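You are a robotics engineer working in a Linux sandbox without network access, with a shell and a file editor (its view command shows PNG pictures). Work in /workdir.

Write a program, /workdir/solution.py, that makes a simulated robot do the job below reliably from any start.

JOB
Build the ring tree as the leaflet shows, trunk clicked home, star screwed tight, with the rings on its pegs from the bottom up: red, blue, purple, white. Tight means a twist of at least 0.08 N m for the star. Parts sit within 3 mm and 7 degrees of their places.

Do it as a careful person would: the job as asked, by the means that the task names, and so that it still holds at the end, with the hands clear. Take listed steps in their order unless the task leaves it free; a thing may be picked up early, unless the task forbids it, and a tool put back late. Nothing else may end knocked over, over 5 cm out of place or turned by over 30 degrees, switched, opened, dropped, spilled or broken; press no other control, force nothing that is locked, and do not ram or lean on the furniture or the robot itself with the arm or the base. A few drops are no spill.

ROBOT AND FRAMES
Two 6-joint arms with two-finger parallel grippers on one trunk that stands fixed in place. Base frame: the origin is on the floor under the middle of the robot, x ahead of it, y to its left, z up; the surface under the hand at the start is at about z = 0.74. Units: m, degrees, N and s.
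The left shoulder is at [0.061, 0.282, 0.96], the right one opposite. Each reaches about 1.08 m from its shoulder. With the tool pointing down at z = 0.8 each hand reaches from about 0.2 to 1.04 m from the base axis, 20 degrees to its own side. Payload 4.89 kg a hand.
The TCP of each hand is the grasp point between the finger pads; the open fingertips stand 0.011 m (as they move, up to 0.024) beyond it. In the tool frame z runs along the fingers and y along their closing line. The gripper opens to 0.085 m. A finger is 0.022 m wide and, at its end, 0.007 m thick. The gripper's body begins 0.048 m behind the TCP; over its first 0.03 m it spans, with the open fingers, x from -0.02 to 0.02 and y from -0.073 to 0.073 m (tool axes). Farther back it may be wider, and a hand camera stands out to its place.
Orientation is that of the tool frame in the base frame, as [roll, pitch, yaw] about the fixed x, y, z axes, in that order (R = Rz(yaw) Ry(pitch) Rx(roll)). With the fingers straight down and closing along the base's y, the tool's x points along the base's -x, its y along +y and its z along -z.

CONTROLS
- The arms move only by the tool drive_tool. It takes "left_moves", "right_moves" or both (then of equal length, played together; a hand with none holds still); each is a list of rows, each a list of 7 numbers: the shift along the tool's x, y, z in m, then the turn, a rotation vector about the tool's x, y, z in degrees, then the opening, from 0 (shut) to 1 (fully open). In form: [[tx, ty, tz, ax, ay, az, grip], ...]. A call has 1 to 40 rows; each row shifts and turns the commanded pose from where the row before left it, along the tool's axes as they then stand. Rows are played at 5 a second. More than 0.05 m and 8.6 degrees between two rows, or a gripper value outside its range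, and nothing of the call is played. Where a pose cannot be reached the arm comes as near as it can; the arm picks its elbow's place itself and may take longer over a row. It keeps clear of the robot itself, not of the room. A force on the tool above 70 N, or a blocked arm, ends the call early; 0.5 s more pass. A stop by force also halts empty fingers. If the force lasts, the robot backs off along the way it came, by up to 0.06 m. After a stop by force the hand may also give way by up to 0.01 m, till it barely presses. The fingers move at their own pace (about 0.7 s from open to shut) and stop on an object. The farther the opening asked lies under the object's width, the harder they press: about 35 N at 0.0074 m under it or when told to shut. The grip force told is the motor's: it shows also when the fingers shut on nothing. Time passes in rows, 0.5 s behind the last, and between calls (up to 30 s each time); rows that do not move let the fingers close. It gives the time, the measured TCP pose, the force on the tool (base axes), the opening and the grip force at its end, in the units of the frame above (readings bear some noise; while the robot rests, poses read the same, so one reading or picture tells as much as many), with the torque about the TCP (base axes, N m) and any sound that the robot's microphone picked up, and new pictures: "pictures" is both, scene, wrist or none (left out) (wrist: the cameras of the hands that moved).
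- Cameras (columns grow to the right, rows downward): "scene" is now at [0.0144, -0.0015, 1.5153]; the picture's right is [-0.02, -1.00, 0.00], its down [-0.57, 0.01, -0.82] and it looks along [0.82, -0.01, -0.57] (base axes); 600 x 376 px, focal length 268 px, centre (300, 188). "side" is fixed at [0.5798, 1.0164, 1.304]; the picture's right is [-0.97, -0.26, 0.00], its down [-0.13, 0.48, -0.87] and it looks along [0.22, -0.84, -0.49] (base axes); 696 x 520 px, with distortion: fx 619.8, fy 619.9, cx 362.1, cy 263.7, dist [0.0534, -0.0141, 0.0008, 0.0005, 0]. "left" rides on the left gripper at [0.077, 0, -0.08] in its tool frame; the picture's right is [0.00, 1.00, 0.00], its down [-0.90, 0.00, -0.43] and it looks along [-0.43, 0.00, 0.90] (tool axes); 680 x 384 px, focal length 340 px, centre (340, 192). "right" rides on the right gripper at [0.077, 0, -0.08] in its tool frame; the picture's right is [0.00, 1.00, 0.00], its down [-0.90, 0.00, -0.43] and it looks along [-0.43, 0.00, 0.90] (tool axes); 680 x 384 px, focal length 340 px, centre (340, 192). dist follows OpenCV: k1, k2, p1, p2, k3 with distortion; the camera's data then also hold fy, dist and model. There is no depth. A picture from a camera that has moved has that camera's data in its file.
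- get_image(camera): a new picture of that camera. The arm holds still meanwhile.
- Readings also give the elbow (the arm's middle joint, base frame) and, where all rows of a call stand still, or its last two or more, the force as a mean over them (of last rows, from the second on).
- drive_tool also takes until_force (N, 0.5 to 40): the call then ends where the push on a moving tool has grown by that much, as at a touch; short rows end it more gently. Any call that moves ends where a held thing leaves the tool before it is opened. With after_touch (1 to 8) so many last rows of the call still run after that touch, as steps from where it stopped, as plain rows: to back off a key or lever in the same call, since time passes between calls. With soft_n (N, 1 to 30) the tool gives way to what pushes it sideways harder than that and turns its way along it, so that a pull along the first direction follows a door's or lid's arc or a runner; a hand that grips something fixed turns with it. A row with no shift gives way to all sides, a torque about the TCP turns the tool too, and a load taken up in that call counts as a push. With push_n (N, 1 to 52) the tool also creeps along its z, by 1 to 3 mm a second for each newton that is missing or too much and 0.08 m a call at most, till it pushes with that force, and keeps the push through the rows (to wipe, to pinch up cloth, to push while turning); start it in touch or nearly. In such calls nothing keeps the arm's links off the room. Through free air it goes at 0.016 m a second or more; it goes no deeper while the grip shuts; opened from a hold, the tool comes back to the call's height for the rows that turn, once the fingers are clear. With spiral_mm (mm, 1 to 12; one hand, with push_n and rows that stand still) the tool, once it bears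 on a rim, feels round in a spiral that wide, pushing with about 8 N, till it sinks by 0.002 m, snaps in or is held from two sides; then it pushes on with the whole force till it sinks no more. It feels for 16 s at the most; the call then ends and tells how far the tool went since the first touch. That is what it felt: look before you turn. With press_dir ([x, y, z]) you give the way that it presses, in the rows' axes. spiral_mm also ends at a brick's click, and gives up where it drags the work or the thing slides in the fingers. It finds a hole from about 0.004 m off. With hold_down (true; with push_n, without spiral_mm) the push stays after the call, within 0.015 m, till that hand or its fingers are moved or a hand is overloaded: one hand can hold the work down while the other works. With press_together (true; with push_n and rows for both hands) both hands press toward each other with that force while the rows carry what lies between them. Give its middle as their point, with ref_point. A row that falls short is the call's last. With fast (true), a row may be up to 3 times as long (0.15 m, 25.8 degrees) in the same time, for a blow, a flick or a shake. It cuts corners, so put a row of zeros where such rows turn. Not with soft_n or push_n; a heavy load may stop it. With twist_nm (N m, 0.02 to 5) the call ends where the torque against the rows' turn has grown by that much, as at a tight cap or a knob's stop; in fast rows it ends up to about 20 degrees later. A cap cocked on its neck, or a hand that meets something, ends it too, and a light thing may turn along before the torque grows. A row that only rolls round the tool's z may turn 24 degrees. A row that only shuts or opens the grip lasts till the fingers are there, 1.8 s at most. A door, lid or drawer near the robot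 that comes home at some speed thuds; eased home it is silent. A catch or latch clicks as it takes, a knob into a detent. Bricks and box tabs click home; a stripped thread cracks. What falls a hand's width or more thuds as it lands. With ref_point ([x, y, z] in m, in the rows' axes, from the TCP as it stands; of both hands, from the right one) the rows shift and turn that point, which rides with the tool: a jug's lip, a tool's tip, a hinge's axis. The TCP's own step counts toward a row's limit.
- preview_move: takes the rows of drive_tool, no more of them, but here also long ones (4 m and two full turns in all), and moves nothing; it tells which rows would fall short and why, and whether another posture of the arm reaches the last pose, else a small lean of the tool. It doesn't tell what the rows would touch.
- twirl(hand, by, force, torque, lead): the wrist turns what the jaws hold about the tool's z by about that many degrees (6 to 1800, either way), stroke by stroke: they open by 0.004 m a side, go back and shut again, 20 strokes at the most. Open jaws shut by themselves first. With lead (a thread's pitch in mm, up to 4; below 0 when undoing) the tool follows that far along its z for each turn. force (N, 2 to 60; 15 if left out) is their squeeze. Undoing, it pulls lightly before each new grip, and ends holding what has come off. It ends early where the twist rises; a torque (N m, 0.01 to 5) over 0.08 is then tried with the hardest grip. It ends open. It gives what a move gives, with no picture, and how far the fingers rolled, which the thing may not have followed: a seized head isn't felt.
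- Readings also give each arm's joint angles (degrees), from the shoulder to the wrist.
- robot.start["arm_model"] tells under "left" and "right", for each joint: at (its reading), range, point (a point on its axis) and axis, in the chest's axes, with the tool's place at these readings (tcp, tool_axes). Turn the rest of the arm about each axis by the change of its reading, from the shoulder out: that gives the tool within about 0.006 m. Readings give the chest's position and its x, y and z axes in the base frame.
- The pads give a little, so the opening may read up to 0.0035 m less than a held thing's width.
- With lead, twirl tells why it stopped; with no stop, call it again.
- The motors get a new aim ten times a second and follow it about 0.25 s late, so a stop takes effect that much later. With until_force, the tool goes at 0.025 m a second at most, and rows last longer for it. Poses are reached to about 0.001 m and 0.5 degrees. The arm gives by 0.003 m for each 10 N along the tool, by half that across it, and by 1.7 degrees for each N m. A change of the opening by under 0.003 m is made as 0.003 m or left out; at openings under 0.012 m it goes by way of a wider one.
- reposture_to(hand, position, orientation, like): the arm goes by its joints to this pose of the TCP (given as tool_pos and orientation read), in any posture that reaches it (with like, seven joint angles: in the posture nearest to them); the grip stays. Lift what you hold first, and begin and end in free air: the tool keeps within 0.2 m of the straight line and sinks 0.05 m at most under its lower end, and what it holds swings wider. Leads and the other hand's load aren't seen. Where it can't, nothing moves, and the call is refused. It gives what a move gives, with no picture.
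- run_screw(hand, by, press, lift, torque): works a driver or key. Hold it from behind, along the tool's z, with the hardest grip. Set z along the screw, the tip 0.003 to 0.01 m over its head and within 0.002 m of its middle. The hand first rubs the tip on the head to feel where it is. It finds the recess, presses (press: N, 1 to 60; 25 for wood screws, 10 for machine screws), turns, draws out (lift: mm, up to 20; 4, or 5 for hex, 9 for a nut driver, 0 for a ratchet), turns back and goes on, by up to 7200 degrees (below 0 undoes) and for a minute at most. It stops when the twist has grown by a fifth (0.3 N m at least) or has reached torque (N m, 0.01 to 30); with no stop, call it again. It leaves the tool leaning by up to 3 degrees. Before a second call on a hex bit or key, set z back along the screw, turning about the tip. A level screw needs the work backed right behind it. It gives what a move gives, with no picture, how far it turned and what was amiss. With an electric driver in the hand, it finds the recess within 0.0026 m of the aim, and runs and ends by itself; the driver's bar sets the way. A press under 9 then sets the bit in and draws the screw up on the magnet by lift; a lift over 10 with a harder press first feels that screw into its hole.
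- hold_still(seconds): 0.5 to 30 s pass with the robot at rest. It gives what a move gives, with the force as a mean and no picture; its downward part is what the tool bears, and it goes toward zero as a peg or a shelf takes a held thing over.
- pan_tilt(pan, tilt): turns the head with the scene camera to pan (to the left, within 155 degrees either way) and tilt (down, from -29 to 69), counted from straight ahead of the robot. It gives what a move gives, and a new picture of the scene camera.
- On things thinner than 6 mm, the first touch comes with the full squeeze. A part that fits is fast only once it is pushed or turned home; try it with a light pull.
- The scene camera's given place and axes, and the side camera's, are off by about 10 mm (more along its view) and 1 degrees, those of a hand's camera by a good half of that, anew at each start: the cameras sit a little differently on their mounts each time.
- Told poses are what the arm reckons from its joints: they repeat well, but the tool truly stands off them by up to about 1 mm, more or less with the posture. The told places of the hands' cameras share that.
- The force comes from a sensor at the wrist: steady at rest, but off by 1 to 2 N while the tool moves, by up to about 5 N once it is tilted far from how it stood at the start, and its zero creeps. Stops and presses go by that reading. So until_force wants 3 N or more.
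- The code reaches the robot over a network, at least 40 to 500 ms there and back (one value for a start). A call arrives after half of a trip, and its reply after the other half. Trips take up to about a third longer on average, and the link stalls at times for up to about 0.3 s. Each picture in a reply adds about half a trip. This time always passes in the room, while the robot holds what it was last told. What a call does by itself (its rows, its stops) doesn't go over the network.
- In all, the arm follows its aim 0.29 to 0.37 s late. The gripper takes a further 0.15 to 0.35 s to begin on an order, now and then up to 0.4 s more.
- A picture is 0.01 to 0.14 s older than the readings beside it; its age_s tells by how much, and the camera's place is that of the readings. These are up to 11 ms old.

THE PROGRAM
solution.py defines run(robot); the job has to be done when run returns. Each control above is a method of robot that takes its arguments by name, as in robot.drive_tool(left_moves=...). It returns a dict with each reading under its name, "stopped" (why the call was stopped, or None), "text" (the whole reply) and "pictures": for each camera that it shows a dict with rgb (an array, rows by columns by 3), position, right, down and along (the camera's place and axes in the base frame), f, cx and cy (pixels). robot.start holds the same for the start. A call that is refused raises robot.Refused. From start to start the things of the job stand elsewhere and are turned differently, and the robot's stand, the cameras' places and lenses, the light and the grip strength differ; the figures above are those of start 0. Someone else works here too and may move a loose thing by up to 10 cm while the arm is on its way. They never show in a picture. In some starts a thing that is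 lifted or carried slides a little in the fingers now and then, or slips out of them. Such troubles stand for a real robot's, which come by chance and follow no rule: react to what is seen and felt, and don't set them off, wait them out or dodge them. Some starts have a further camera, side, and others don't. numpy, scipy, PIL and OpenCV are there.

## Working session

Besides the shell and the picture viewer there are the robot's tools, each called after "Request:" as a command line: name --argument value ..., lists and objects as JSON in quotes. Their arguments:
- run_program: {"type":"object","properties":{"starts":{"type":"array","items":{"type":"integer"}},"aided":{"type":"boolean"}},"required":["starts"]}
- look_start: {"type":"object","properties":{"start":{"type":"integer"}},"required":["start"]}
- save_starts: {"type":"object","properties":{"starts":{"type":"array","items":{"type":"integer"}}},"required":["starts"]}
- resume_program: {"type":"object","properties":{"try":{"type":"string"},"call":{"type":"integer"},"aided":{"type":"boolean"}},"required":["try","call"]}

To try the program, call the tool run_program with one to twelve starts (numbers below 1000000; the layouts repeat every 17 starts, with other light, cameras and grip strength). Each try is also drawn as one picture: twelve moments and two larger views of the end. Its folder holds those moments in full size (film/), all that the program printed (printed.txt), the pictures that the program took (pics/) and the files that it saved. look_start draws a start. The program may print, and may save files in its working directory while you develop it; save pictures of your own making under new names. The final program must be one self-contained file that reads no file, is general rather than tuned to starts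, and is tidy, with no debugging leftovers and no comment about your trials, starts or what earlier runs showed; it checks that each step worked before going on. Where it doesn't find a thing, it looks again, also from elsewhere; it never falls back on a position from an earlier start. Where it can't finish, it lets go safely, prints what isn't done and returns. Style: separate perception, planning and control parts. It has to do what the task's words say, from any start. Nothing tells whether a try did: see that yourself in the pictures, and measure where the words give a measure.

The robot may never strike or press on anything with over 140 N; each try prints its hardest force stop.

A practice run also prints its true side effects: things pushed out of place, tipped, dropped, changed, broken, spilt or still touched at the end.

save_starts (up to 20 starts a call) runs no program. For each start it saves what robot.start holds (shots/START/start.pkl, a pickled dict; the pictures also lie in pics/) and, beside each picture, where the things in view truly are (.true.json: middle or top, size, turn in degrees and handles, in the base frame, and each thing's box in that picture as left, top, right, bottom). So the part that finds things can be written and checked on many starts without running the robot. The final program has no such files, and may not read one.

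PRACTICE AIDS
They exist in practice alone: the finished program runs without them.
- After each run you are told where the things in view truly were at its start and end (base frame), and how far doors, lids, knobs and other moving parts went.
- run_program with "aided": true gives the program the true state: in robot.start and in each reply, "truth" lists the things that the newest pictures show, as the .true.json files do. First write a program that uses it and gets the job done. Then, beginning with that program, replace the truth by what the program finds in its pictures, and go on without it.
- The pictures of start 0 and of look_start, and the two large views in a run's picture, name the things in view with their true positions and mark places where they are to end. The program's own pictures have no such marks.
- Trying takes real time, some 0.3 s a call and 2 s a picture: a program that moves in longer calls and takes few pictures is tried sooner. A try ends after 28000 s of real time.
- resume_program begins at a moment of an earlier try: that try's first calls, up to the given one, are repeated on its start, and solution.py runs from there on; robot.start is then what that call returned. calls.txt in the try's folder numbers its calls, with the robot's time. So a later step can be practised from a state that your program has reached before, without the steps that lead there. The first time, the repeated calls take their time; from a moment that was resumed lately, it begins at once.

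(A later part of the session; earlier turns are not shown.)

View /workdir/v/a.png

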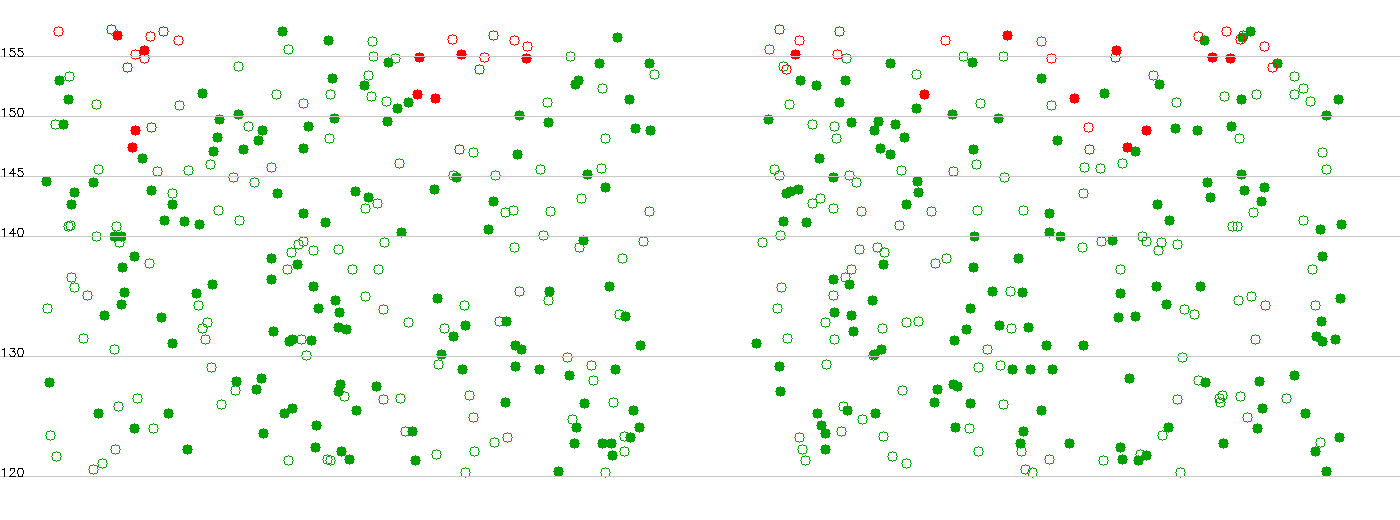

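```bash
cd /workdir && cat t32.py && ls runs | tail -32 && grep -n -B6 -A12 "fell short" runs/029_start83/log.txt | cut -c1-220 | head -80
```

```text
"""whole-job plan + routes offline from the first state of runs"""
from t17 import *
import glob
def desc(pl): return f"{pl.part.kind[:5]}:{pl.side[0]}{round(180-lean(pl.grasp.pose))}/{pl.cost:.1f}"+('' if pl.seat.host else '>%s'%pl.seat.pose[:2,3].round(2))
def routes(P,pl,at,line):
    if pl.drags: return
    side=pl.side; o=pl.grasp.opening
    a=joints_for(side,pl.approach,LEEWAY)
    t=time.time()
    r1=P.space(side).route(at.get(side,parked(side)),a,o)
    seat=pl.seat.pose@pl.turned@pl.grasp.pose
    sp=P.space(side,pl.part)
    r2=sp.route(a,joints_for(side,raised(seat,pl.seat.entry+STAGING),LEEWAY),pl.grasp.width,pl.grasp.load(pl.part))
    Q=P.changed(pl.part,pl.seat.pose@pl.turned)[0]; sq=Q.space(side)
    w=sq.way_out(seat,o,LEEWAY,least=0.0005,lengths=(.07,.1)); e=joints_for(side,w[0] if w else raised(seat,.07),18)
    r3=e is not None and sq.route(e,parked(side),o)
    at.clear(); at[side]=e if e is not None else parked(side)
    T[0]+=time.time()-t; T[1]+=sum(len(r)-1 for r in (r1,r2,r3) if r); T[2]+=3
    if not (r1 and r2 and r3 and w): line.append('NOROUTE%s'%[bool(x) for x in (r1,r2,w,r3)])
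for d in sys.argv[1:]:
    P,s=state(d,sorted(glob.glob(d+'/s[0-9]*.pkl'))[0].split('/')[-1][:-4]); t=time.time(); line=[]; base=P.tree[0]; at={}; T=[0,0,0]
    site=P.site(); print(d,int(d.split('start')[1])%17,base.middle[:2].round(3),site is not None and site[:2,3].round(3),end=' ')
    if site is None: continue
    for _ in range(6):
        pl=P.timely_move(site)
        if not pl: break
        line.append('PRE '+desc(pl)); routes(P,pl,at,line); pl.part.pose=pl.seat.pose
    if distance(site,base.pose)>.001:
        pl=P.direct(base,Seat('base',site)); line.append(desc(pl) if pl else 'NOBASE'); routes(P,pl,at,line)
    base.pose=site
    for step in STEPS:
        for _ in range(4):
            pl=P.plan(step)
            if not pl: line.append(f'NONE({step})'); break
            line.append(desc(pl)+'D'*pl.drags if pl.cost>1.9 or not pl.seat.host else '.'); routes(P,pl,at,line)
            if pl.seat.host: break
            pl.part.pose=pl.seat.pose
        P=P.after(step,pl.part if pl else P.parts_for(step)[0])
    print('t',round(time.time()-t),'route t %.0f segs %.1f'%(T[0],T[1]/T[2]),' '.join(line),flush=True)
024_start27
025_start25
026_start25
027_start34
027_start36
027_start38
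027_start41
027_start43
027_start46
027_start48
027_start49
028_start52
028_start53
028_start54
028_start56
028_start57
028_start59
028_start61
028_start62
028_start64
028_start67
029_start68
029_start72
029_start74
029_start75
029_start76
029_start77
029_start80
029_start82
029_start83
029_start84
030_start0
581-1434.2    presence ring v152 0.40 [0.  0.4 0.  0.1]
582-1434.2    presence ring v152 0.78 [0.  0.  3.  0.2]
583-1434.2    presence ring v152 0.78 [0.  0.1 3.2 0. ]
584-1434.2    presence ring v152 0.00 [0. 0. 0. 0.]
585-1434.2    presence ring v153 0.25 [0. 0. 0. 0.]
586-1434.2    presence ring v154 0.54 [0. 0. 0. 0.]
587:1440.8    play l 25 {} stop: the arm fell short off [-16.5  13.5 114.6] z 0.3811 F [ 0.2  0.  -0.7] Tz 0.070 j6 -116 w 0.085 
588:1440.8 TROUBLE a move of the left hand was stopped: the arm fell short
589-1440.8 SURVEY call 572 doubted []
590-1447.4    look l v155 call 574 d(mm)=[-0.2 -0.3  0.4] r=[-0.2 -0.1  0.1] re [0.9 1.  0.7] w 0.085
591-1449.8    look l v156 call 576 d(mm)=[ 0.5 -0.2 -1. ] r=[0.2 0.3 0.1] re [0.9 0.7 0.8] w 0.085
592-1453.5    look l v157 call 578 d(mm)=[-1.3  0.4  0.7] r=[-0.1 -0.3 -0.2] re [0.8 0.9 0.5] w 0.085
593-1455.8    look l v158 call 580 d(mm)=[-0.4 -0.9  0.8] r=[-0. -0.  0.] re [0.9 0.9 0.6] w 0.085
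594-1463.2    look r v159 call 583 d(mm)=[-0.4  0.2 -0.6] r=[0.  0.3 0.2] re [ 1.5 -0.9 -0.7] w 0.0846
595-1465.6    look r v160 call 585 d(mm)=[ 0.5 -1.5  0.8] r=[-0.1 -0.3 -0.2] re [ 1.5 -1.  -0.5] w 0.0846
596-1468.6    look r v161 call 587 d(mm)=[ 0.   0.4 -0.1] r=[ 0.   0.  -0.1] re [ 1.4 -1.  -0.3] w 0.0846
597-1471.0    look r v162 call 589 d(mm)=[-0.2 -0.3  0.1] r=[ 0.  -0.2  0.1] re [ 1.6 -0.8 -0.7] w 0.0846
598-1471.0    follow_tree base v [158, 157] sc 0.80 sn 0.62 n 200 d(mm)=[ 0.3 -0.1  0. ] r=[ 0.  -0.  -0.1]
599-1471.0 SURVEYED missing {}
600-1478.7    look l v163 call 592 d(mm)=[ 0.2 -0.3 -0.6] r=[0.  0.3 0.1] re [0.7 1.  0.7] w 0.085
--
608-1484.6    presence ring v164 0.76 [0.  2.5 0.  0. ]
609-1484.6    presence ring v163 0.81 [0.  0.  3.  0.2]
610-1484.6    presence ring v163 0.79 [0.  0.1 3.2 0. ]
611-1484.6    presence ring v163 0.00 [0. 0. 0. 0.]
612-1484.6    presence ring v164 0.26 [0. 0. 0. 0.]
613-1484.6    presence ring v165 0.60 [0. 0. 0. 0.]
614:1491.5    play l 25 {} stop: the arm fell short off [-16.6  13.1 117.6] z 0.3841 F [-0.4  0.4 -0.3] Tz -0.010 j6 -117 w 0.085 
615:1491.5 TROUBLE a move of the left hand was stopped: the arm fell short
616-1491.5 SURVEY call 597 doubted []
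617-1499.2    look l v166 call 599 d(mm)=[-0.9 -0.5  1. ] r=[ 0.2  0.  -0.1] re [0.8 1.1 0.6] w 0.085
618-1501.5    look l v167 call 601 d(mm)=[-0.6  0.4 -0.4] r=[0.  0.3 0.3] re [0.9 1.  0.6] w 0.085
619-1505.2    look l v168 call 603 d(mm)=[-0.1  0.3  1. ] r=[-0.2  0.2  0. ] re [0.8 1.1 0.7] w 0.085
620-1507.6    look l v169 call 605 d(mm)=[-0.1  0.5 -1. ] r=[ 0.1 -0.2 -0. ] re [0.5 1.1 0.7] w 0.085
621-1514.6    look r v170 call 608 d(mm)=[ 0.1  0.8 -0.4] r=[-0.2  0.1 -0.1] re [ 1.7 -1.  -0.6] w 0.0846
622-1517.2    look r v171 call 610 d(mm)=[ 0.8 -0.3 -0.4] r=[ 0.   0.2 -0. ] re [ 1.4 -0.7 -0.9] w 0.0846
623-1519.8    look r v172 call 612 d(mm)=[-0.2  0.1  0.5] r=[ 0.2 -0.   0.1] re [ 1.4 -0.7 -0.6] w 0.0846
624-1522.1    look r v173 call 614 d(mm)=[ 0.1 -0.4 -0.9] r=[-0.2 -0.3  0. ] re [ 1.6 -0.8 -0.4] w 0.0846
625-1522.1    follow_tree base v [169, 168] sc 0.81 sn 0.60 n 196 d(mm)=[ 0.3 -0.  -0. ] r=[ 0. -0.  0.]
626-1522.1 SURVEYED missing {}
627-1530.1    look l v174 call 617 d(mm)=[-0.2 -0.7 -0.1] r=[0.1 0.2 0.1] re [0.7 1.  0.9] w 0.085
--
635-1536.0    presence ring v175 0.76 [0.  2.4 0.  0. ]
636-1536.0    presence ring v174 0.79 [0.  0.  3.1 0.1]
637-1536.0    presence ring v174 0.79 [0.  0.1 3.2 0. ]
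638-1536.0    presence ring v174 0.00 [0. 0. 0. 0.]
639-1536.0    presence ring v175 0.24 [0. 0. 0. 0.]
640-1536.0    presence ring v176 0.61 [0. 0. 0. 0.]
641:1542.5    play l 25 {} stop: the arm fell short off [-16.8  12.2 116.7] z 0.3832 F [-0.6  0.3 -1.2] Tz -0.050 j6 -117 w 0.085 
642:1542.5 TROUBLE a move of the left hand was stopped: the arm fell short
643-1542.5 SURVEY call 622 doubted []
644-1550.1    look l v177 call 624 d(mm)=[0.6 0.5 1.4] r=[ 0.1  0.  -0.1] re [0.6 0.9 0.6] w 0.085
645-1552.5    look l v178 call 626 d(mm)=[-0.6 -0.2 -0.5] r=[0.1 0.1 0.2] re [0.5 1.4 0.8] w 0.085
646-1556.1    look l v179 call 628 d(mm)=[-0.6  0.2  0.7] r=[-0.2 -0.  -0.2] re [0.9 1.  0.7] w 0.085
647-1558.5    look l v180 call 630 d(mm)=[ 0.1 -0.2 -0.3] r=[ 0.1 -0.2  0.1] re [0.9 1.  0.5] w 0.085
648-1565.5    look r v181 call 633 d(mm)=[0.2 0.  0.7] r=[ 0.1  0.4 -0. ] re [ 1.7 -1.  -0.4] w 0.0846
649-1568.1    look r v182 call 635 d(mm)=[ 0.6 -0.1  0.8] r=[0.1 0.  0.1] re [ 1.3 -0.8 -0.4] w 0.0846
650-1570.7    look r v183 call 637 d(mm)=[-0.4  1.1  0. ] r=[-0.3 -0.4 -0. ] re [ 1.3 -1.1 -0.5] w 0.0846
651-1573.0    look r v184 call 639 d(mm)=[ 0.6 -0.4  0.6] r=[-0.   0.3 -0.1] re [ 1.3 -0.9 -0.6] w 0.0846
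652-1573.0    follow_tree base v [180, 179] sc 0.81 sn 0.63 n 195 d(mm)=[ 0.2  0.  -0. ] r=[ 0. -0.  0.]
653-1573.0 SURVEYED missing {}
654-1581.1    look l v185 call 642 d(mm)=[-0.  -0.1 -0.7] r=[-0.   0.4  0.2] re [0.9 0.7 0.6] w 0.085
--
662-1587.0    presence ring v186 0.77 [0.  2.4 0.  0.1]
663-1587.0    presence ring v185 0.80 [0.  0.  3.  0.1]
664-1587.0    presence ring v185 0.79 [0.  0.1 3.1 0.1]
665-1587.0    presence ring v185 0.00 [0. 0. 0. 0.]
666-1587.0    presence ring v186 0.23 [0. 0. 0. 0.]
667-1587.0    presence ring v187 0.70 [0. 0. 0. 0.]
668:1593.6    play l 25 {} stop: the arm fell short off [-16.5  12.2 116.3] z 0.3829 F [-0.9  0.2 -0.1] Tz -0.080 j6 -117 w 0.085 
669:1593.6 TROUBLE a move of the left hand was stopped: the arm fell short
670-1593.6 SURVEY call 647 doubted []
671-1600.1    look l v188 call 649 d(mm)=[0.4 0.4 0.1] r=[ 0.1 -0.2 -0.1] re [1.  1.1 0.8] w 0.085
672-1602.5    look l v189 call 651 d(mm)=[ 0.5  0.1 -0.3] r=[-0.1  0.   0. ] re [0.7 1.  0.7] w 0.085
673-1606.2    look l v190 call 653 d(mm)=[ 0.   0.1 -0.4] r=[ 0.1 -0.   0.1] re [0.8 1.2 0.6] w 0.085
674-1608.8    look l v191 call 655 d(mm)=[0.5 0.4 0.3] r=[ 0.   0.1 -0. ] re [0.8 1.  0.5] w 0.085
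675-1616.2    look r v192 call 658 d(mm)=[-1.4 -0.6  0.8] r=[ 0.1 -0.1  0.1] re [ 1.7 -0.7 -0.4] w 0.0846
676-1618.6    look r v193 call 660 d(mm)=[0.7 0.5 0.2] r=[ 0.3 -0.   0.1] re [ 1.3 -1.1 -0.5] w 0.0846
677-1621.6    look r v194 call 662 d(mm)=[0.3 0.3 0.7] r=[-0.1  0.1  0.2] re [ 1.1 -0.7 -0.4] w 0.0846
678-1624.0    look r v195 call 664 d(mm)=[-0.3  0.6 -0.1] r=[-0.1 -0.  -0.2] re [ 1.6 -0.8 -0.5] w 0.0846
```

```bash
cd /workdir && cat src/p4_grasps.py
```

```text
# ---- grasps

@dataclass(eq=False)
class Grasp:
    """A way to hold a part; one that isn't final serves only to put it down on the table again."""
    pose: np.ndarray
    width: float
    cost: float
    opening: float
    final: bool = True

    def load(self, part):
        """Points on a part that is held this way, in the tool frame."""
        return apply(inverse(self.pose), part.shape.sparse_skin)


def pinch(width, bottom, top, tilt, roll=0, cost=0.0, frame=np.eye(4)):
    """A grasp on a frame's z axis between two heights, with the tool tilted toward its x."""
    tool, tip = aim(0, tilt, roll), fingertip(width)
    pad = apply(tool, [(x, 0, tip - back) for x in np.linspace(-PAD_HALF_WIDTH, PAD_HALF_WIDTH, 12)
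                       for back in np.linspace(0, PAD_LENGTH, 20)])
    height = bottom - pad[:, 2].min()
    pose = frame @ shift(-pad[pad[:, 2] + height <= top, 0].mean(), 0, height) @ tool
    return Grasp(pose, width, cost + abs(tilt) / 60 + roll / 900, min(FULL_OPENING, width + 0.018))


def centred(tool, nominal):
    """The tool's pose in a part's frame, once the pads have drawn the part to their middle."""
    miss = inverse(nominal) @ tool
    return nominal @ shift(miss[0, 3], 0, miss[2, 3]) @ turn("y", math.degrees(math.asin(miss[0, 2])))


def bough_grasps(kind):
    """Across the plate; by a peg, to draw a far bough nearer; and by its faces, if it has fallen on its side."""
    options = [pinch(0.03, 0.002, PLATE_HEIGHT, tilt, roll, offset / 0.07, shift(-offset))
               for offset in (0, 0.012, 0.025, 0.04, 0.055) if offset < BOUGH_LENGTHS[kind] / 2 - 0.02
               for tilt, roll in ((0, 0), (15, 0), (28, 0), (40, 0), (0, 180), (20, 180), (40, 180))]
    for grasp in options:
        from_lens = np.linalg.norm(apply(inverse(grasp.pose @ NOMINAL_MOUNT), shape_of(kind).skin), axis=1).min()
        grasp.cost += 0.8 * ramp(from_lens, 0.045, 0.02)
    options += [pinch(0.0164, 0.0115, 0.019, 40, roll, 4 + abs(swing) / 40, shift(x) @ turn("z", 90 + swing))
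                for x in peg_offsets(kind) for swing in (0, -20, 20, -40, 40) for roll in (0, 180)]
    by_faces = [pinch(0.0115, 0.019, 0.03, tilt, roll, 1 + abs(x) / 0.03, shift(x, -0.015, 0.0058) @ turn("x", -90))
                for x in (0, -0.03, 0.03) if abs(x) < max(0.01, BOUGH_LENGTHS[kind] / 2 - 0.045)
                for tilt in (0, -25, 25) for roll in (0, 180)]
    return options + [replace(grasp, opening=0.023, final=False) for grasp in by_faces]


def trunk_grasps():
    """Across the trunk, with the tool square to it or pointing toward its foot."""
    return [pinch(0.014, 0.002, 0.014, tilt, roll, abs(along - 0.09) / 0.1 - tilt / 36 + 1 - roll / 450,
                  inverse(lying("trunk")) @ shift(along - TRUNK_LENGTH / 2) @ turn("z", 180))
            for along in (0.09, 0.115, 0.14, 0.17, 0.195) for tilt in (0, 22, 45) for roll in (0, 180)]


def star_grasps():
    """By its sides or its faces, to turn it round or stand it up; by its faces from above, to screw it on."""
    sideways = [pinch(0.031, 0.002, 0.016, tilt, roll, 0.5, inverse(lying("star")) @ shift(-0.012) @ turn("z", 180))
                for tilt in (48, 38, 25, 0, -25, -45) for roll in (0, 180)]
    by_faces = [pinch(0.0088, 0.031, 0.06, tilt, roll) for tilt in (35, 50) for roll in (0, 180)]
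    on_edge = [pinch(0.0088, 0.001, 0.02, tilt, roll, 1, shift(z=STAR_MIDDLE - 0.004) @ turn("y", -76))
               for tilt in (0, -25) for roll in (0, 180)]
    return ([pinch(0.0088, 0.031, 0.06, 0)] + [replace(grasp, opening=0.066, final=False) for grasp in sideways]
            + [replace(grasp, final=False) for grasp in by_faces + on_edge])


def wheel_grasps(kind):
    """For a bead or ring that stands on its rim: across it, or by its faces."""
    radius, _, height = shape_of(kind).high
    frame = shift(-radius, 0, height / 2) @ turn("y", 90)
    options = [pinch(2 * radius, radius - 0.003, radius + 0.004, 0, roll, 1.5, frame) for roll in (0, 180)]
    options += [pinch(height, 2 * radius - 0.008, 2 * radius, tilt, roll, 2, frame @ turn("z", 90))
                for tilt in (0, 25) for roll in (0, 180)]
    return [replace(grasp, opening=grasp.width + 0.012, final=False) for grasp in options]


@cache
def grasps_of(kind):
    """The ways to hold a part, with the tool's pose in the part's frame; the easiest first."""
    if kind == "base":
        options = [pinch(0.048, 0.023, SOCKET_TOP, tilt, roll) for tilt in (0, 20, 35, 48) for roll in (0, 180)]
    elif kind == "bead":
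        options = [pinch(0.032, 0.006, BEAD_HEIGHT, tilt, roll) for tilt in (0, 22, 40, 47, 60) for roll in (0, 180)]
        options += wheel_grasps(kind)
    elif kind == "ring":
        options = [pinch(0.0232, bottom, 0.0095, tilt, roll, cost) for bottom, cost in ((0.002, 0), (0.0042, 2))
                   for tilt in (0, 15, 28, 42, 55) for roll in (0, 180)] + wheel_grasps(kind)
    else:
        options = {"trunk": trunk_grasps, "star": star_grasps}.get(kind, lambda: bough_grasps(kind))()
    skin = shape_of(kind).skin
    return sorted((grasp for grasp in options
                   if gap_to_hand(apply(inverse(grasp.pose), skin), grasp.opening, FINGER_BOXES) > 0.005),
                  key=lambda grasp: grasp.cost)


def tugs(part):
    """Ways to pinch a part from any side, however it lies, well enough to draw it over the table."""
    skin = part.skin
    spots, azimuths = [part.middle], range(0, 360, 15)
    if is_long(part.kind):
        axis, half = part.pose[:3, 2 if part.kind == "trunk" else 0], np.ptp(part.shape.skin, axis=0).max() / 2
        spots = [part.middle + sign * (half - inset) * axis for sign in (1, -1) for inset in (0.018, 0.036)]
        azimuths = [bearing(sign * axis) + swing for sign in (1, -1) for swing in (0, -10, 10, -20, 20)]
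    for spot, azimuth, short in itertools.product(spots, azimuths, (0,) if is_long(part.kind) else (0, 0.005, 0.009)):
        frame = shift(*spot[:2], skin[:, 2].min()) @ turn("z", azimuth) @ shift(-short)
        local = apply(inverse(frame), skin)
        pinched = local[np.abs(local[:, 0]) < PAD_HALF_WIDTH]
        (_, _, top), (_, side, height) = pinched.max(axis=0), (pinched.min(axis=0) + pinched.max(axis=0)) / 2
        width, frame = np.ptp(pinched[:, 1]), inverse(part.pose) @ frame @ shift(y=side)
        for tilt, roll in itertools.product((0, 25, 42, 55, 66), (0, 180)) if width < 0.06 else ():
            grasp = pinch(width, max(0.002, height - 0.006), top, tilt, roll, 20 * width + 70 * short, frame)
            grasp.opening = round(width + 0.011, 3)
            if gap_to_hand(apply(inverse(grasp.pose), part.shape.skin), grasp.opening) > 0.002:
                yield grasp


# ---- the leaflet's steps

HOVER, STAGING = 0.012, 0.05


@dataclass(eq=False)
class Seat:
    """Where a part is to go: onto a host, which it first meets at the height entry, or onto the table."""
    kind: str
    place: np.ndarray
    entry: float = 0.0
    host: Part = None

    @property
    def pose(self):
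        return self.place if self.host is None else self.host.pose @ self.place

    @property
    def screws(self):
        return self.kind == "star" and self.host is not None

    @property
    def threads(self):
        return self.kind in BOUGH_LENGTHS and self.host is not None

    @property
    def tips(self):
        """Whether the part is put down at a slant, from which it tips over onto its underside."""
        return toppled(self.kind, self.pose)

    @property
    def turns(self):
        return symmetries("ring" if self.screws else self.kind)

    @property
    def grasps(self):
        return [grasp for grasp in grasps_of(self.kind) if grasp.final or self.host is None]


@dataclass(frozen=True)
class Step:
    """A part to go on the base, on the trunk at a level, or on a bough's peg (level 0 or 1)."""
    kind: str
    host: str
    level: int = 0
    colour: str = ""

    @property
    def name(self):
        return f"{self.colour} {self.kind}".strip()

    def __str__(self):
        return f"{self.name} on the {self.host}"

    def seat(self, tree):
        host = next(part for part in tree if part.kind == self.host)
        if self.kind == "trunk":
            return Seat(self.kind, shift(z=SOCKET_FLOOR), SOCKET_TOP - SOCKET_FLOOR, host)
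        if self.kind == "ring":
            peg = shift(peg_offsets(self.host)[self.level], 0, PLATE_HEIGHT)
            return Seat(self.kind, peg, PEG_TOP - PLATE_HEIGHT, host)
        if self.kind == "star":
            return Seat(self.kind, shift(z=TRUNK_LENGTH + THREAD_LENGTH), STUD_LENGTH - THREAD_LENGTH, host)
        height = SOCKET_TOP - SOCKET_FLOOR + self.level * (BEAD_HEIGHT + PLATE_HEIGHT)
        height += BEAD_HEIGHT * (self.kind in BOUGH_LENGTHS)
        return Seat(self.kind, shift(z=height) @ turn("z", 90 * self.level), TRUNK_LENGTH + STUD_LENGTH - height, host)


def leaflet_steps():
    yield Step("trunk", "base")
    for level, bough in enumerate(BOUGH_LENGTHS):
        yield Step("bead", "trunk", level)
        yield Step(bough, "trunk", level)
        yield from (Step("ring", bough, peg, RING_COLOURS[level]) for peg in range(len(peg_offsets(bough))))
    yield Step("star", "trunk")


STEPS = list(leaflet_steps())
KIT = Counter(["base", *(step.kind for step in STEPS)])


# ---- moving a part to a seat

@dataclass(eq=False)
class Plan:
    """A hand takes a part, turned by twin, from the approach pose on, and puts it on its seat, turned by turned."""
    part: Part
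    seat: Seat
    cost: float
    side: str
    grasp: Grasp
    twin: np.ndarray
    approach: np.ndarray
    turned: np.ndarray
    drags: bool = False


def crowding(gap):
    return 1.5 * float(ramp(gap, 0.008, TIGHT))


def best_option(options, rate):
    """The cheapest of (cost, option), once rate has added its cost to each; rate gives None for a bad one."""
    best = None
    for cost, option in sorted(options, key=lambda entry: entry[0]):
        if best and best[0] <= cost:
            break
        rated = rate(option)
        if rated and (best is None or cost + rated[0] < best[0]):
            best = (cost + rated[0], option, *rated[1:])
    return best


def cheapest(plans):
    return min((plan for plan in plans if plan), key=lambda plan: plan.cost, default=None)


def plan_pick(space, part, grasp):
    """The best way to close this grasp on a part: (cost, its twin turn, the pose to approach from), or None."""
    options = []
    for twin in symmetries(part.kind, flipped=True):
        tool = part.pose @ twin @ grasp.pose
        joints = joints_for(space.side, tool) if tool[2, 2] < -0.3 and abs(tool[2, 1]) < 0.85 else None
        if joints is not None:
            options.append((strain(joints) + 3 * abs(tool[2, 1]), twin))

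    def rate(twin):
        way = space.way_out(part.pose @ twin @ grasp.pose, grasp.opening, load=grasp.load(part))
        return way and (crowding(way[1]), way[0])

    return best_option(options, rate)


def plan_place(space, seat, grasp):
    """The best way to lower a part held with this grasp onto its seat: (cost, its turn there), or None."""
    options = []
    for turned in seat.turns:
        tool = seat.pose @ turned @ grasp.pose
        ends = [joints_for(space.side, raised(tool, height)) for height in (0, seat.entry + STAGING)]
        if tool[2, 2] < 0.05 and all(joints is not None for joints in ends):
            options.append((max(map(strain, ends)), turned))

    def rate(turned):
        tool = seat.pose @ turned @ grasp.pose
        gap = space.gap_along(tool, raised(tool, seat.entry + STAGING), grasp.opening)
        return gap >= TIGHT and space.way_out(tool, grasp.opening) and (crowding(gap),)

    return best_option(options, rate)


def parked(side):
    return joints_for(side, shift(0.38, 0.40 if side == "left" else -0.34, 1.10) @ aim(0, 0))


@dataclass(eq=False)
class Scene:
    """The tree so far, the loose parts, the leaflet, the area that the parts were laid out on, and failed holds."""
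    tree: list
    loose: list
    leaflet: np.ndarray
    area: ConvexHull
    failures: Counter = field(default_factory=Counter)

    def space(self, side, without=None, seat=None, other_joints=None):
        """The room for an arm, leaving out a part that it holds and what lies right under its seat."""
        points = skins(self.tree + self.loose, without)
        if seat is not None and seat.host is not None:
            local = apply(inverse(seat.pose), points)
            points = points[(local[:, 2] > 0.001) | (np.linalg.norm(local[:, :2], axis=1) > 0.035)]
        return Space(side, points, self.leaflet, parked(other_side(side)) if other_joints is None else other_joints)

    def changed(self, part, pose):
        """This scene with a part moved, and the part as it then is."""
        moved = replace(part, pose=pose)
        tree, loose = ([moved if other is part else other for other in parts] for parts in (self.tree, self.loose))
        return replace(self, tree=tree, loose=loose), moved

    def after(self, step, part):
        """This scene once a step is done with that part."""
        return replace(self, tree=[*self.tree, Part(step.kind, step.seat(self.tree).pose)],
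                       loose=[other for other in self.loose if other is not part])

    def has(self, step):
        """Whether the part of a step is on the tree."""
        return any(part.kind == step.host for part in self.tree) and any(
            part.kind == step.kind and distance(part.pose, step.seat(self.tree).pose) < 0.015 for part in self.tree)

    def wanted(self):
        """How many parts of each kind aren't on the tree yet."""
        return KIT - Counter(part.kind for part in self.tree)

    def missing(self):
        """How many of those have to be found."""
        return self.wanted() - Counter(part.kind for part in self.loose)

    def name_rings(self):
        colours = Counter(RING_COLOURS * 2) - Counter(part.colour for part in self.tree)
        name_colours([part for part in self.loose if part.kind == "ring"], list(colours.elements()))

    def parts_for(self, step):
        """The loose parts that would do for a step, nearest to the tree first."""
        return sorted((part for part in self.loose if (part.kind, part.colour) == (step.kind, step.colour)),
                      key=lambda part: distance(part.pose, self.tree[0].pose))

    def holds(self, grasps):
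        """Each grasp with each hand, as (cost, (side, grasp)); it costs more the oftener it has failed."""
        return [(grasp.cost + 0.15 * self.failures[side, grasp] ** 3, (side, grasp))
                for grasp in grasps for side in SIDES]

    def picker(self, part):
        space = cache(lambda side: self.space(side, part))
        return cache(lambda side, grasp: plan_pick(space(side), part, grasp))

    def placer(self, part, seat):
        space = cache(lambda side: self.space(side, part, seat))
        return cache(lambda side, grasp: plan_place(space(side), seat, grasp))

    def direct(self, part, seat, pick=None, place=None):
        """The best plan that takes a part to its seat in one go, or None."""
        pick, place = pick or self.picker(part), place or self.placer(part, seat)

        def rate(hold):
            return pick(*hold) and place(*hold) and (pick(*hold)[0] + place(*hold)[0],)

        best = best_option(self.holds(seat.grasps), rate)
        return best and Plan(part, seat, best[0], *best[1], *pick(*best[1])[1:], place(*best[1])[1])

    def spots(self, footprint):
        """The points of a grid at which a footprint lies within the area."""
        low, high, edges = self.area.min_bound, self.area.max_bound, self.area.equations
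        spots = np.mgrid[low[0]:high[0]:0.015, low[1]:high[1]:0.015].reshape(2, -1).T
        return spots[((spots[:, None] + footprint) @ edges[:, :2].T + edges[:, 2]).max(axis=(1, 2)) < 0.005]

    def free_places(self, part, rest, tree):
        """Poses in which a part would rest on a free spot of the table, clear of that tree too; the handiest first."""
        others = cKDTree(skins(tree + self.tree + self.loose, part)[:, :2])
        options = []
        for yaw in range(0, 360 // len(symmetries(part.kind)) if lean(rest) < 1 else 360, 30):
            footprint = thinned(apply(turn("z", yaw) @ rest, part.shape.skin) * (1, 1, 0), 0.015)[:, :2]
            spots = self.spots(footprint)
            gaps = np.minimum(others.query(spots[:, None] + footprint, distance_upper_bound=0.05)[0].min(axis=1), 0.05)
            costs = (np.abs(spots[:, 0] - 0.7) + 0.3 * np.linalg.norm(spots - part.middle[:2], axis=1) - 4 * gaps
                     + 0.2 * ramp(np.linalg.norm(spots - tree[0].middle[:2], axis=1), 0.25, 0.1))
            options += [(costs[k], yaw, spots[k]) for k in np.flatnonzero(gaps > 0.022)]
        tried = []
        for _, yaw, spot in sorted(options, key=lambda option: option[0]):
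            if all(yaw != other_yaw or np.linalg.norm(spot - other) > 0.05 for other_yaw, other in tried):
                tried.append((yaw, spot))
                yield on_table(*spot, yaw) @ rest

    def relay(self, part, seat, later=None, stages=1):
        """The best plan that puts a part down where it can be taken on to its seat in the later scene; or None."""
        later = later or self
        pick, place, plans = self.picker(part), later.placer(part, seat), []
        if not (any(pick(*hold) for _, hold in self.holds(grasps_of(part.kind)))
                and any(place(*hold) for _, hold in self.holds(seat.grasps))):
            return None
        rest = laid(part.kind, part.pose) if stages > 1 else np.eye(4) if seat.screws else lying(part.kind)
        for pose in itertools.islice(self.free_places(part, rest, later.tree), 80):
            plan = self.direct(part, Seat(part.kind, pose), pick)
            scene, moved = later.changed(part, pose)
            onward = plan and (scene.direct(moved, seat, place=place) if stages == 1 else scene.relay(moved, seat))
            if onward:
                plans.append(replace(plan, cost=plan.cost + onward.cost + 1))
            if len(plans) * stages >= 5:
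                break
        return cheapest(plans)

    def shifted(self, part, rest):
        """A plan that puts a part, resting that way, on some free spot; or None."""
        pick = self.picker(part)
        plans = (self.direct(part, Seat(part.kind, pose), pick)
                 for pose in itertools.islice(self.free_places(part, rest, self.tree), 80))
        return cheapest(itertools.islice(filter(None, plans), 4))

    def untangling(self, part):
        """A plan that rights a part or takes one of its neighbours away; or None."""
        index = cKDTree(part.skin)
        gaps = {other: index.query(other.skin)[0].min() for other in self.loose}
        for other in sorted((other for other in gaps if gaps[other] < 0.05), key=gaps.get):
            if toppled(other.kind, other.pose):
                slanted = (raised(laid(other.kind, turn("x", slant)), 0.003) for slant in (40, 45, 52))
                plan = next(filter(None, (self.shifted(other, rest) for rest in slanted)), None)
            else:
                plan = other is not part and self.shifted(other, lying(other.kind))
            if plan:
                return plan
        return None

    def lanes(self, part):
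        """Poses to which a part could slide in a straight line; the roomiest first."""
        others = cKDTree(skins(self.tree + self.loose, part))
        outline, edges, options = thinned(part.skin, 0.005), self.area.equations, []
        least = min(TIGHT, others.query(outline)[0].min() - 0.001)
        for heading in circle(18):
            for length in np.arange(1, 16) * 0.01:
                move = shift(*(length * heading))
                if others.query(apply(move, outline))[0].min() < least:
                    break
                middle = apply(move, part.middle)[:2]
                outside = max(0.0, (edges[:, :2] @ middle + edges[:, 2]).max() + 0.02)
                shade = ramp(np.linalg.norm(middle - self.tree[0].middle[:2]), 0.22, 0.07)
                if length > 0.035:
                    options.append((shade + 20 * outside + abs(middle[0] - 0.7) + length, move @ part.pose))
        return [pose for _, pose in sorted(options, key=lambda option: option[0])]

    def dragging(self, part):
        """A plan that draws a part out of a place from which it can't be lifted; or None."""
        spaces, lanes = {side: self.space(side, part) for side in SIDES}, self.lanes(part)[:60:2]
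        scatter = np.random.default_rng(self.failures.total())

        def rate(hold):
            side, grasp = hold
            space, tool = spaces[side], part.pose @ grasp.pose
            way = space.way_out(tool, grasp.opening, least=GRAZING)
            for rank, pose in enumerate(lanes if way else ()):
                end = pose @ grasp.pose
                gap = space.gap_along(tool, end, grasp.opening, least=GRAZING)
                if gap >= GRAZING and space.way_out(end, grasp.opening):
                    return 3 * ramp(way[1], 0.006, GRAZING) + 0.1 * rank, way[0], pose
            return None

        best = best_option([(cost + 0.3 * self.failures.total() * scatter.random(), hold)
                            for cost, hold in self.holds(tugs(part))], rate)
        if best is None:
            return None
        cost, hold, approach, pose = best
        return Plan(part, Seat(part.kind, pose), cost, *hold, np.eye(4), approach, np.eye(4), drags=True)

    def plan(self, step):
        """The next move toward a step: one that does it, or one that lays its part ready; or None."""
        seat, parts = step.seat(self.tree), self.parts_for(step)
        plans = [self.direct(part, seat) for part in parts]
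        easy = [plan for plan in plans if plan and plan.cost < cheapest(plans).cost + 0.8]
        if easy and easy[0].cost < 3.5:
            return easy[0]
        return (cheapest([*plans, *(self.relay(part, seat) for part in parts[:2])])
                or cheapest(self.relay(part, seat, stages=2) for part in parts[:1] if not toppled(part.kind, part.pose))
                or cheapest(self.untangling(part) for part in parts[:2])
                or cheapest(self.dragging(part) for part in parts[:2]))

    # ---- looking ahead

    def in_the_way(self, site):
        """The loose parts that lie where the base would stand."""
        return [part for part in self.loose if np.linalg.norm(part.skin[:, :2] - site[:2, 3], axis=1).min() < 0.083]

    def within_reach(self, part):
        pick = self.picker(part)
        return any(pick(*hold) and pick(*hold)[0] < 1.5 for _, hold in self.holds(grasps_of(part.kind)))

    def timely_move(self, site):
        """A plan for a part that the tree, growing on that site, would put out of reach; or None."""
        scene, covered = self.changed(self.tree[0], site)[0], self.in_the_way(site)
        for step in STEPS:
            parts = scene.parts_for(step)
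            part = next((part for part in parts if part not in covered and scene.within_reach(part)), None)
            if parts and not part:
                part, seat = parts[0], step.seat(scene.tree)
                plan = self.relay(part, seat, scene) or self.relay(part, seat, scene, stages=2)
                if plan:
                    return plan
            scene = scene.after(step, part)
        return None

    def hardship(self, site):
        """How awkward the seats of a tree on that site would be to reach; infinite if one can't be."""
        covered = self.in_the_way(site)
        scenes = [replace(self, tree=[Part("base", site)], loose=[part for part in self.loose if part not in covered])]
        for step in STEPS[:-1]:
            scenes.append(scenes[-1].after(step, next(iter(scenes[-1].parts_for(step)), None)))
        total = 0.0
        for step, scene in zip(STEPS[::-1], scenes[::-1]):
            seat = step.seat(scene.tree)
            place = scene.placer(next(iter(scene.parts_for(step)), None), seat)
            best = best_option(self.holds(seat.grasps), lambda hold: place(*hold))
            if best is None:
                return math.inf
            total += best[0]
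        return total

    def site(self):
        """The base's pose for building, its x along the longest bough: where it is, or else near by; or None."""
        base = self.tree[0].pose
        sites = [shift(*(spot - base[:2, 3])) @ base for spot in self.spots(0.07 * circle(12))]
        sites = [site for site in sites if any(reaches_over(side, site[:3, 3] + 0.415 * UP) for side in SIDES)]
        sites.sort(key=lambda site: distance(site, base) + 0.08 * len(self.in_the_way(site)))
        for site in [base, *sites[:40:2]]:
            hardship, site = min(((self.hardship(option), option) for option in (site, site @ turn("z", 90))),
                                 key=lambda entry: entry[0])
            if hardship < math.inf:
                return site
        return None
```

```bash
cd /workdir && grep -n -B14 -A14 "refused" runs/029_start80/log.txt | cut -c1-240 | head -60; echo; grep -n -B16 -A10 "isn't where it was" runs/029_start83/log.txt | cut -c1-220 | head -70
```

```text
553-1434.8    play l 35 {'push_n': 4, 'twist_nm': 0.1} stop: None off [-0.3 -2.1 -0.4] z 0.3026 F [ 0.7 -3.4  5.1] Tz 0.030 j6 -90 w 0.0101 
554-1437.9    play l 2 {} stop: None off [ 0.  -0.8  0. ] z 0.3026 F [ 1.6  1.5 -1.3] Tz 0.010 j6 -90 w 0.0698 
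555-1443.7    play l 2 {} stop: None off [ 0.4 -0.1  0.1] z 0.3005 F [ 2.5  0.5 -1.3] Tz 0.010 j6 90 w 0.0101 
556-1451.6    play l 36 {'push_n': 4, 'twist_nm': 0.1} stop: None off [-1.4 -0.9 -0.4] z 0.3000 F [ 0.7 -4.3  4.7] Tz 0.030 j6 -90 w 0.0101 
557-1454.4    play l 2 {} stop: None off [ 0.6 -1.  -0.2] z 0.2998 F [ 1.7  1.1 -0.7] Tz 0.000 j6 -89 w 0.0706 
558-1460.4    play l 2 {} stop: None off [ 0.2 -0.1  0. ] z 0.3008 F [ 1.7  0.6 -1.1] Tz 0.020 j6 90 w 0.0101 
559-1468.4    play l 36 {'push_n': 4, 'twist_nm': 0.1} stop: None off [ 0.2 -1.4 -0.5] z 0.3003 F [ 0.2 -4.2  4.2] Tz 0.020 j6 -89 w 0.0101 
560-1470.8    play l 2 {} stop: None off [-0.2 -0.2 -0.2] z 0.3001 F [ 1.7  0.6 -0.6] Tz 0.000 j6 -89 w 0.0698 
561-1477.0    play l 2 {} stop: None off [0.1 0.1 0. ] z 0.3007 F [ 0.7  0.9 -1.1] Tz -0.010 j6 90 w 0.0101 
562-1485.2    play l 37 {'push_n': 4, 'twist_nm': 0.1} stop: None off [ 0.1 -1.  -0.2] z 0.3005 F [-0.6 -4.   3.4] Tz 0.020 j6 -90 w 0.0101 
563-1488.4    play l 2 {} stop: None off [-0.2 -1.1 -0.4] z 0.3001 F [ 0.7  0.5 -0.3] Tz 0.010 j6 -90 w 0.0706 
564-1494.5    play l 2 {} stop: None off [-0.1  0.1  0.2] z 0.3008 F [ 1.4  0.8 -1.3] Tz 0.020 j6 90 w 0.0101 
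565-1502.5    play l 36 {'push_n': 4, 'twist_nm': 0.1} stop: None off [ 0.2 -2.4 -0.5] z 0.3001 F [-0.8 -2.2  5.2] Tz 0.030 j6 -90 w 0.0101 
566-1504.8    play l 2 {} stop: None off [ 0.  -0.1  0. ] z 0.3001 F [ 0.9  0.8 -0.8] Tz 0.000 j6 -90 w 0.0694 
567:1504.8 TROUBLE a move of the left hand was refused: row 1 steps farther than a row can; nothing moved
568-1506.1    play l 2 {} stop: None off [0. 0. 0.] z 0.3001 F [ 1.1  0.8 -0.7] Tz 0.010 j6 -90 w 0.0694 
569-1508.2 SURVEY call 580 doubted []
570-1514.3    look l v163 call 582 d(mm)=[-0.8  0.5  0.7] r=[ 0.3 -0.2 -0. ] re [1.3 1.3 1.1] w 0.085
571-1516.7    look l v164 call 584 d(mm)=[-0.   1.2 -0.6] r=[-0.   0.   0.2] re [1.2 0.7 1.2] w 0.085
572-1519.7    look l v165 call 586 d(mm)=[-0.7 -0.2  0. ] r=[ 0.2  0.1 -0.2] re [1.2 0.5 1.1] w 0.085
573-1522.1    look l v166 call 588 d(mm)=[-0.5  0.1 -0.6] r=[-0.3 -0.3  0.2] re [1.3 0.6 1.1] w 0.085
574-1529.0    look r v167 call 591 d(mm)=[-0.3  0.3  1.1] r=[ 0.3  0.1 -0. ] re [ 1.1 -0.4 -0.4] w 0.085
575-1531.6    look r v168 call 593 d(mm)=[0.5 0.1 0.4] r=[0.1 0.2 0.1] re [ 1.  -0.6 -0.6] w 0.085
576-1534.0    look r v169 call 595 d(mm)=[-0.   0.2 -0.2] r=[-0.3 -0.3  0. ] re [ 1.2 -0.8 -0.5] w 0.085
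577-1536.3    look r v170 call 597 d(mm)=[0.  0.2 0.5] r=[0.2 0.1 0. ] re [ 1.1 -0.8 -0.6] w 0.085
578-1536.3    follow_tree base v [166, 165] sc 0.73 sn 0.53 n 139 d(mm)=[-0.7  0.2 -0.5] r=[ 0. -0. -0.]
579-1536.3 SURVEYED missing {}
580-1545.0    look l v171 call 600 d(mm)=[ 2.3  0.7 -0.7] r=[ 0.3 -0.  -0. ] re [-0.1 -0.9  0.9] w 0.0706
581-1545.0    follow_tree base v [171] sc 0.52 sn 0.35 n 153 d(mm)=[0.6 0.7 0. ] r=[-0.  0. -0.]

20- 106.4    presence trunk v13 0.88 
21- 108.2    play l 2 {} stop: None off [0.1 0.  0. ] z 0.0293 F [ 0.1 -0.3  0.5] Tz 0.020 j6 -39 w 0.014 
22- 114.7    look l v14 call 35 d(mm)=[ 0.5  0.8 -1.6] r=[-0.1  0.3 -0.1] re [0.7 1.  0.8] w 0.014
23- 114.7    follow_load trunk v [14] sc 0.61 sn 0.72 n 67 d(mm)=[0.2 0.1 0. ] r=[-0.  -0.1 -0. ]
24- 114.7    follow_tree base v [14] sc 0.78 sn 0.76 n 195 d(mm)=[ 0.7 -1.  -0.4] r=[0. 0. 0.]
25- 119.0    look l v15 call 37 d(mm)=[ 0.1 -0.3 -0. ] r=[-0.1 -0.2  0.3] re [0.6 0.9 1.3] w 0.014
26- 119.0    follow_load trunk v [15] sc 0.87 sn 0.93 n 66 d(mm)=[ 0.1 -0.   0.2] r=[-0.  -0.1  0. ]
27- 119.0    follow_tree base v [15] sc 0.00 sn 0.00 n 0 d(mm)=[0. 0. 0.] r=[0. 0. 0.]
28- 121.0    look l v16 call 39 d(mm)=[ 0.6 -0.5  0.5] r=[-0.2  0.2 -0.2] re [0.2 1.3 1. ] w 0.014
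29- 121.0    follow_load trunk v [16] sc 0.88 sn 0.94 n 66 d(mm)=[ 0.1 -0.   0.1] r=[-0.  -0.1  0. ]
30- 123.5    look l v17 call 41 d(mm)=[-0.3  0.2 -0.6] r=[ 0.3 -0.1  0.2] re [0.4 0.9 0.8] w 0.014
31- 123.5    follow_load trunk v [17] sc 0.80 sn 0.93 n 66 d(mm)=[0.1 0.  0. ] r=[-0.  -0.1 -0. ]
32- 123.5    follow_tree base v [16, 17] sc 0.00 sn 0.00 n 0 d(mm)=[0. 0. 0.] r=[0. 0. 0.]
33- 127.4    look l v18 call 44 d(mm)=[ 0.1 -0.3 -0.2] r=[-0.2 -0.  -0.2] re [0.5 1.  0.9] w 0.014
34- 127.4    follow_load trunk v [18] sc 0.81 sn 0.92 n 66 d(mm)=[ 0.1 -0.1 -0. ] r=[-0. -0.  0.]
35- 127.4    follow_tree base v [15, 18] sc 0.11 sn 0.46 n 51 d(mm)=[-0.6 -0.3 -0.8] r=[ 0.  0. -0.]
36: 127.4 TROUBLE the tree isn't where it was
37- 127.4    look l v19 call 45 d(mm)=[-0.  -0.   0.1] r=[ 0. -0. -0.] re [0.5 1.1 0.8] w 0.014
38- 127.4    follow_load trunk v [19] sc 0.82 sn 0.92 n 66 d(mm)=[ 0.1 -0.   0. ] r=[-0. -0.  0.]
39- 134.7    look l v20 call 47 d(mm)=[-0.1 -0.4 -0.6] r=[ 0.2 -0.1 -0.1] re [0.6 1.2 0.7] w 0.014
40- 134.7    follow_load trunk v [20] sc 0.93 sn 1.01 n 66 d(mm)=[-0.   0.  -0.1] r=[ 0. -0. -0.]
41- 137.0    look l v21 call 49 d(mm)=[-0.2  0.1  0.1] r=[ 0.   0.3 -0.1] re [0.8 0.9 0.6] w 0.014
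42- 137.0    follow_load trunk v [21] sc 0.94 sn 0.79 n 66 d(mm)=[-0.  0. -0.] r=[ 0. -0. -0.]
43- 140.3    play l 11 {'until_force': 6.0} stop: None off [1.2 0.1 0.8] z 0.0290 F [-0.5 -1.2  2.8] Tz -0.050 j6 25 w 0.014 
44- 141.9    play l 2 {} stop: None off [ 1.3  0.2 -0.2] z 0.0280 F [ 0.1 -1.4  0.3] Tz -0.080 j6 24 w 0.032 
45- 144.1 SURVEY call 52 doubted ['trunk']
46- 149.7    look l v22 call 54 d(mm)=[-0.  -0.1 -0.1] r=[ 0. -0. -0.] re [0.8 1.1 0.7] w 0.085
```

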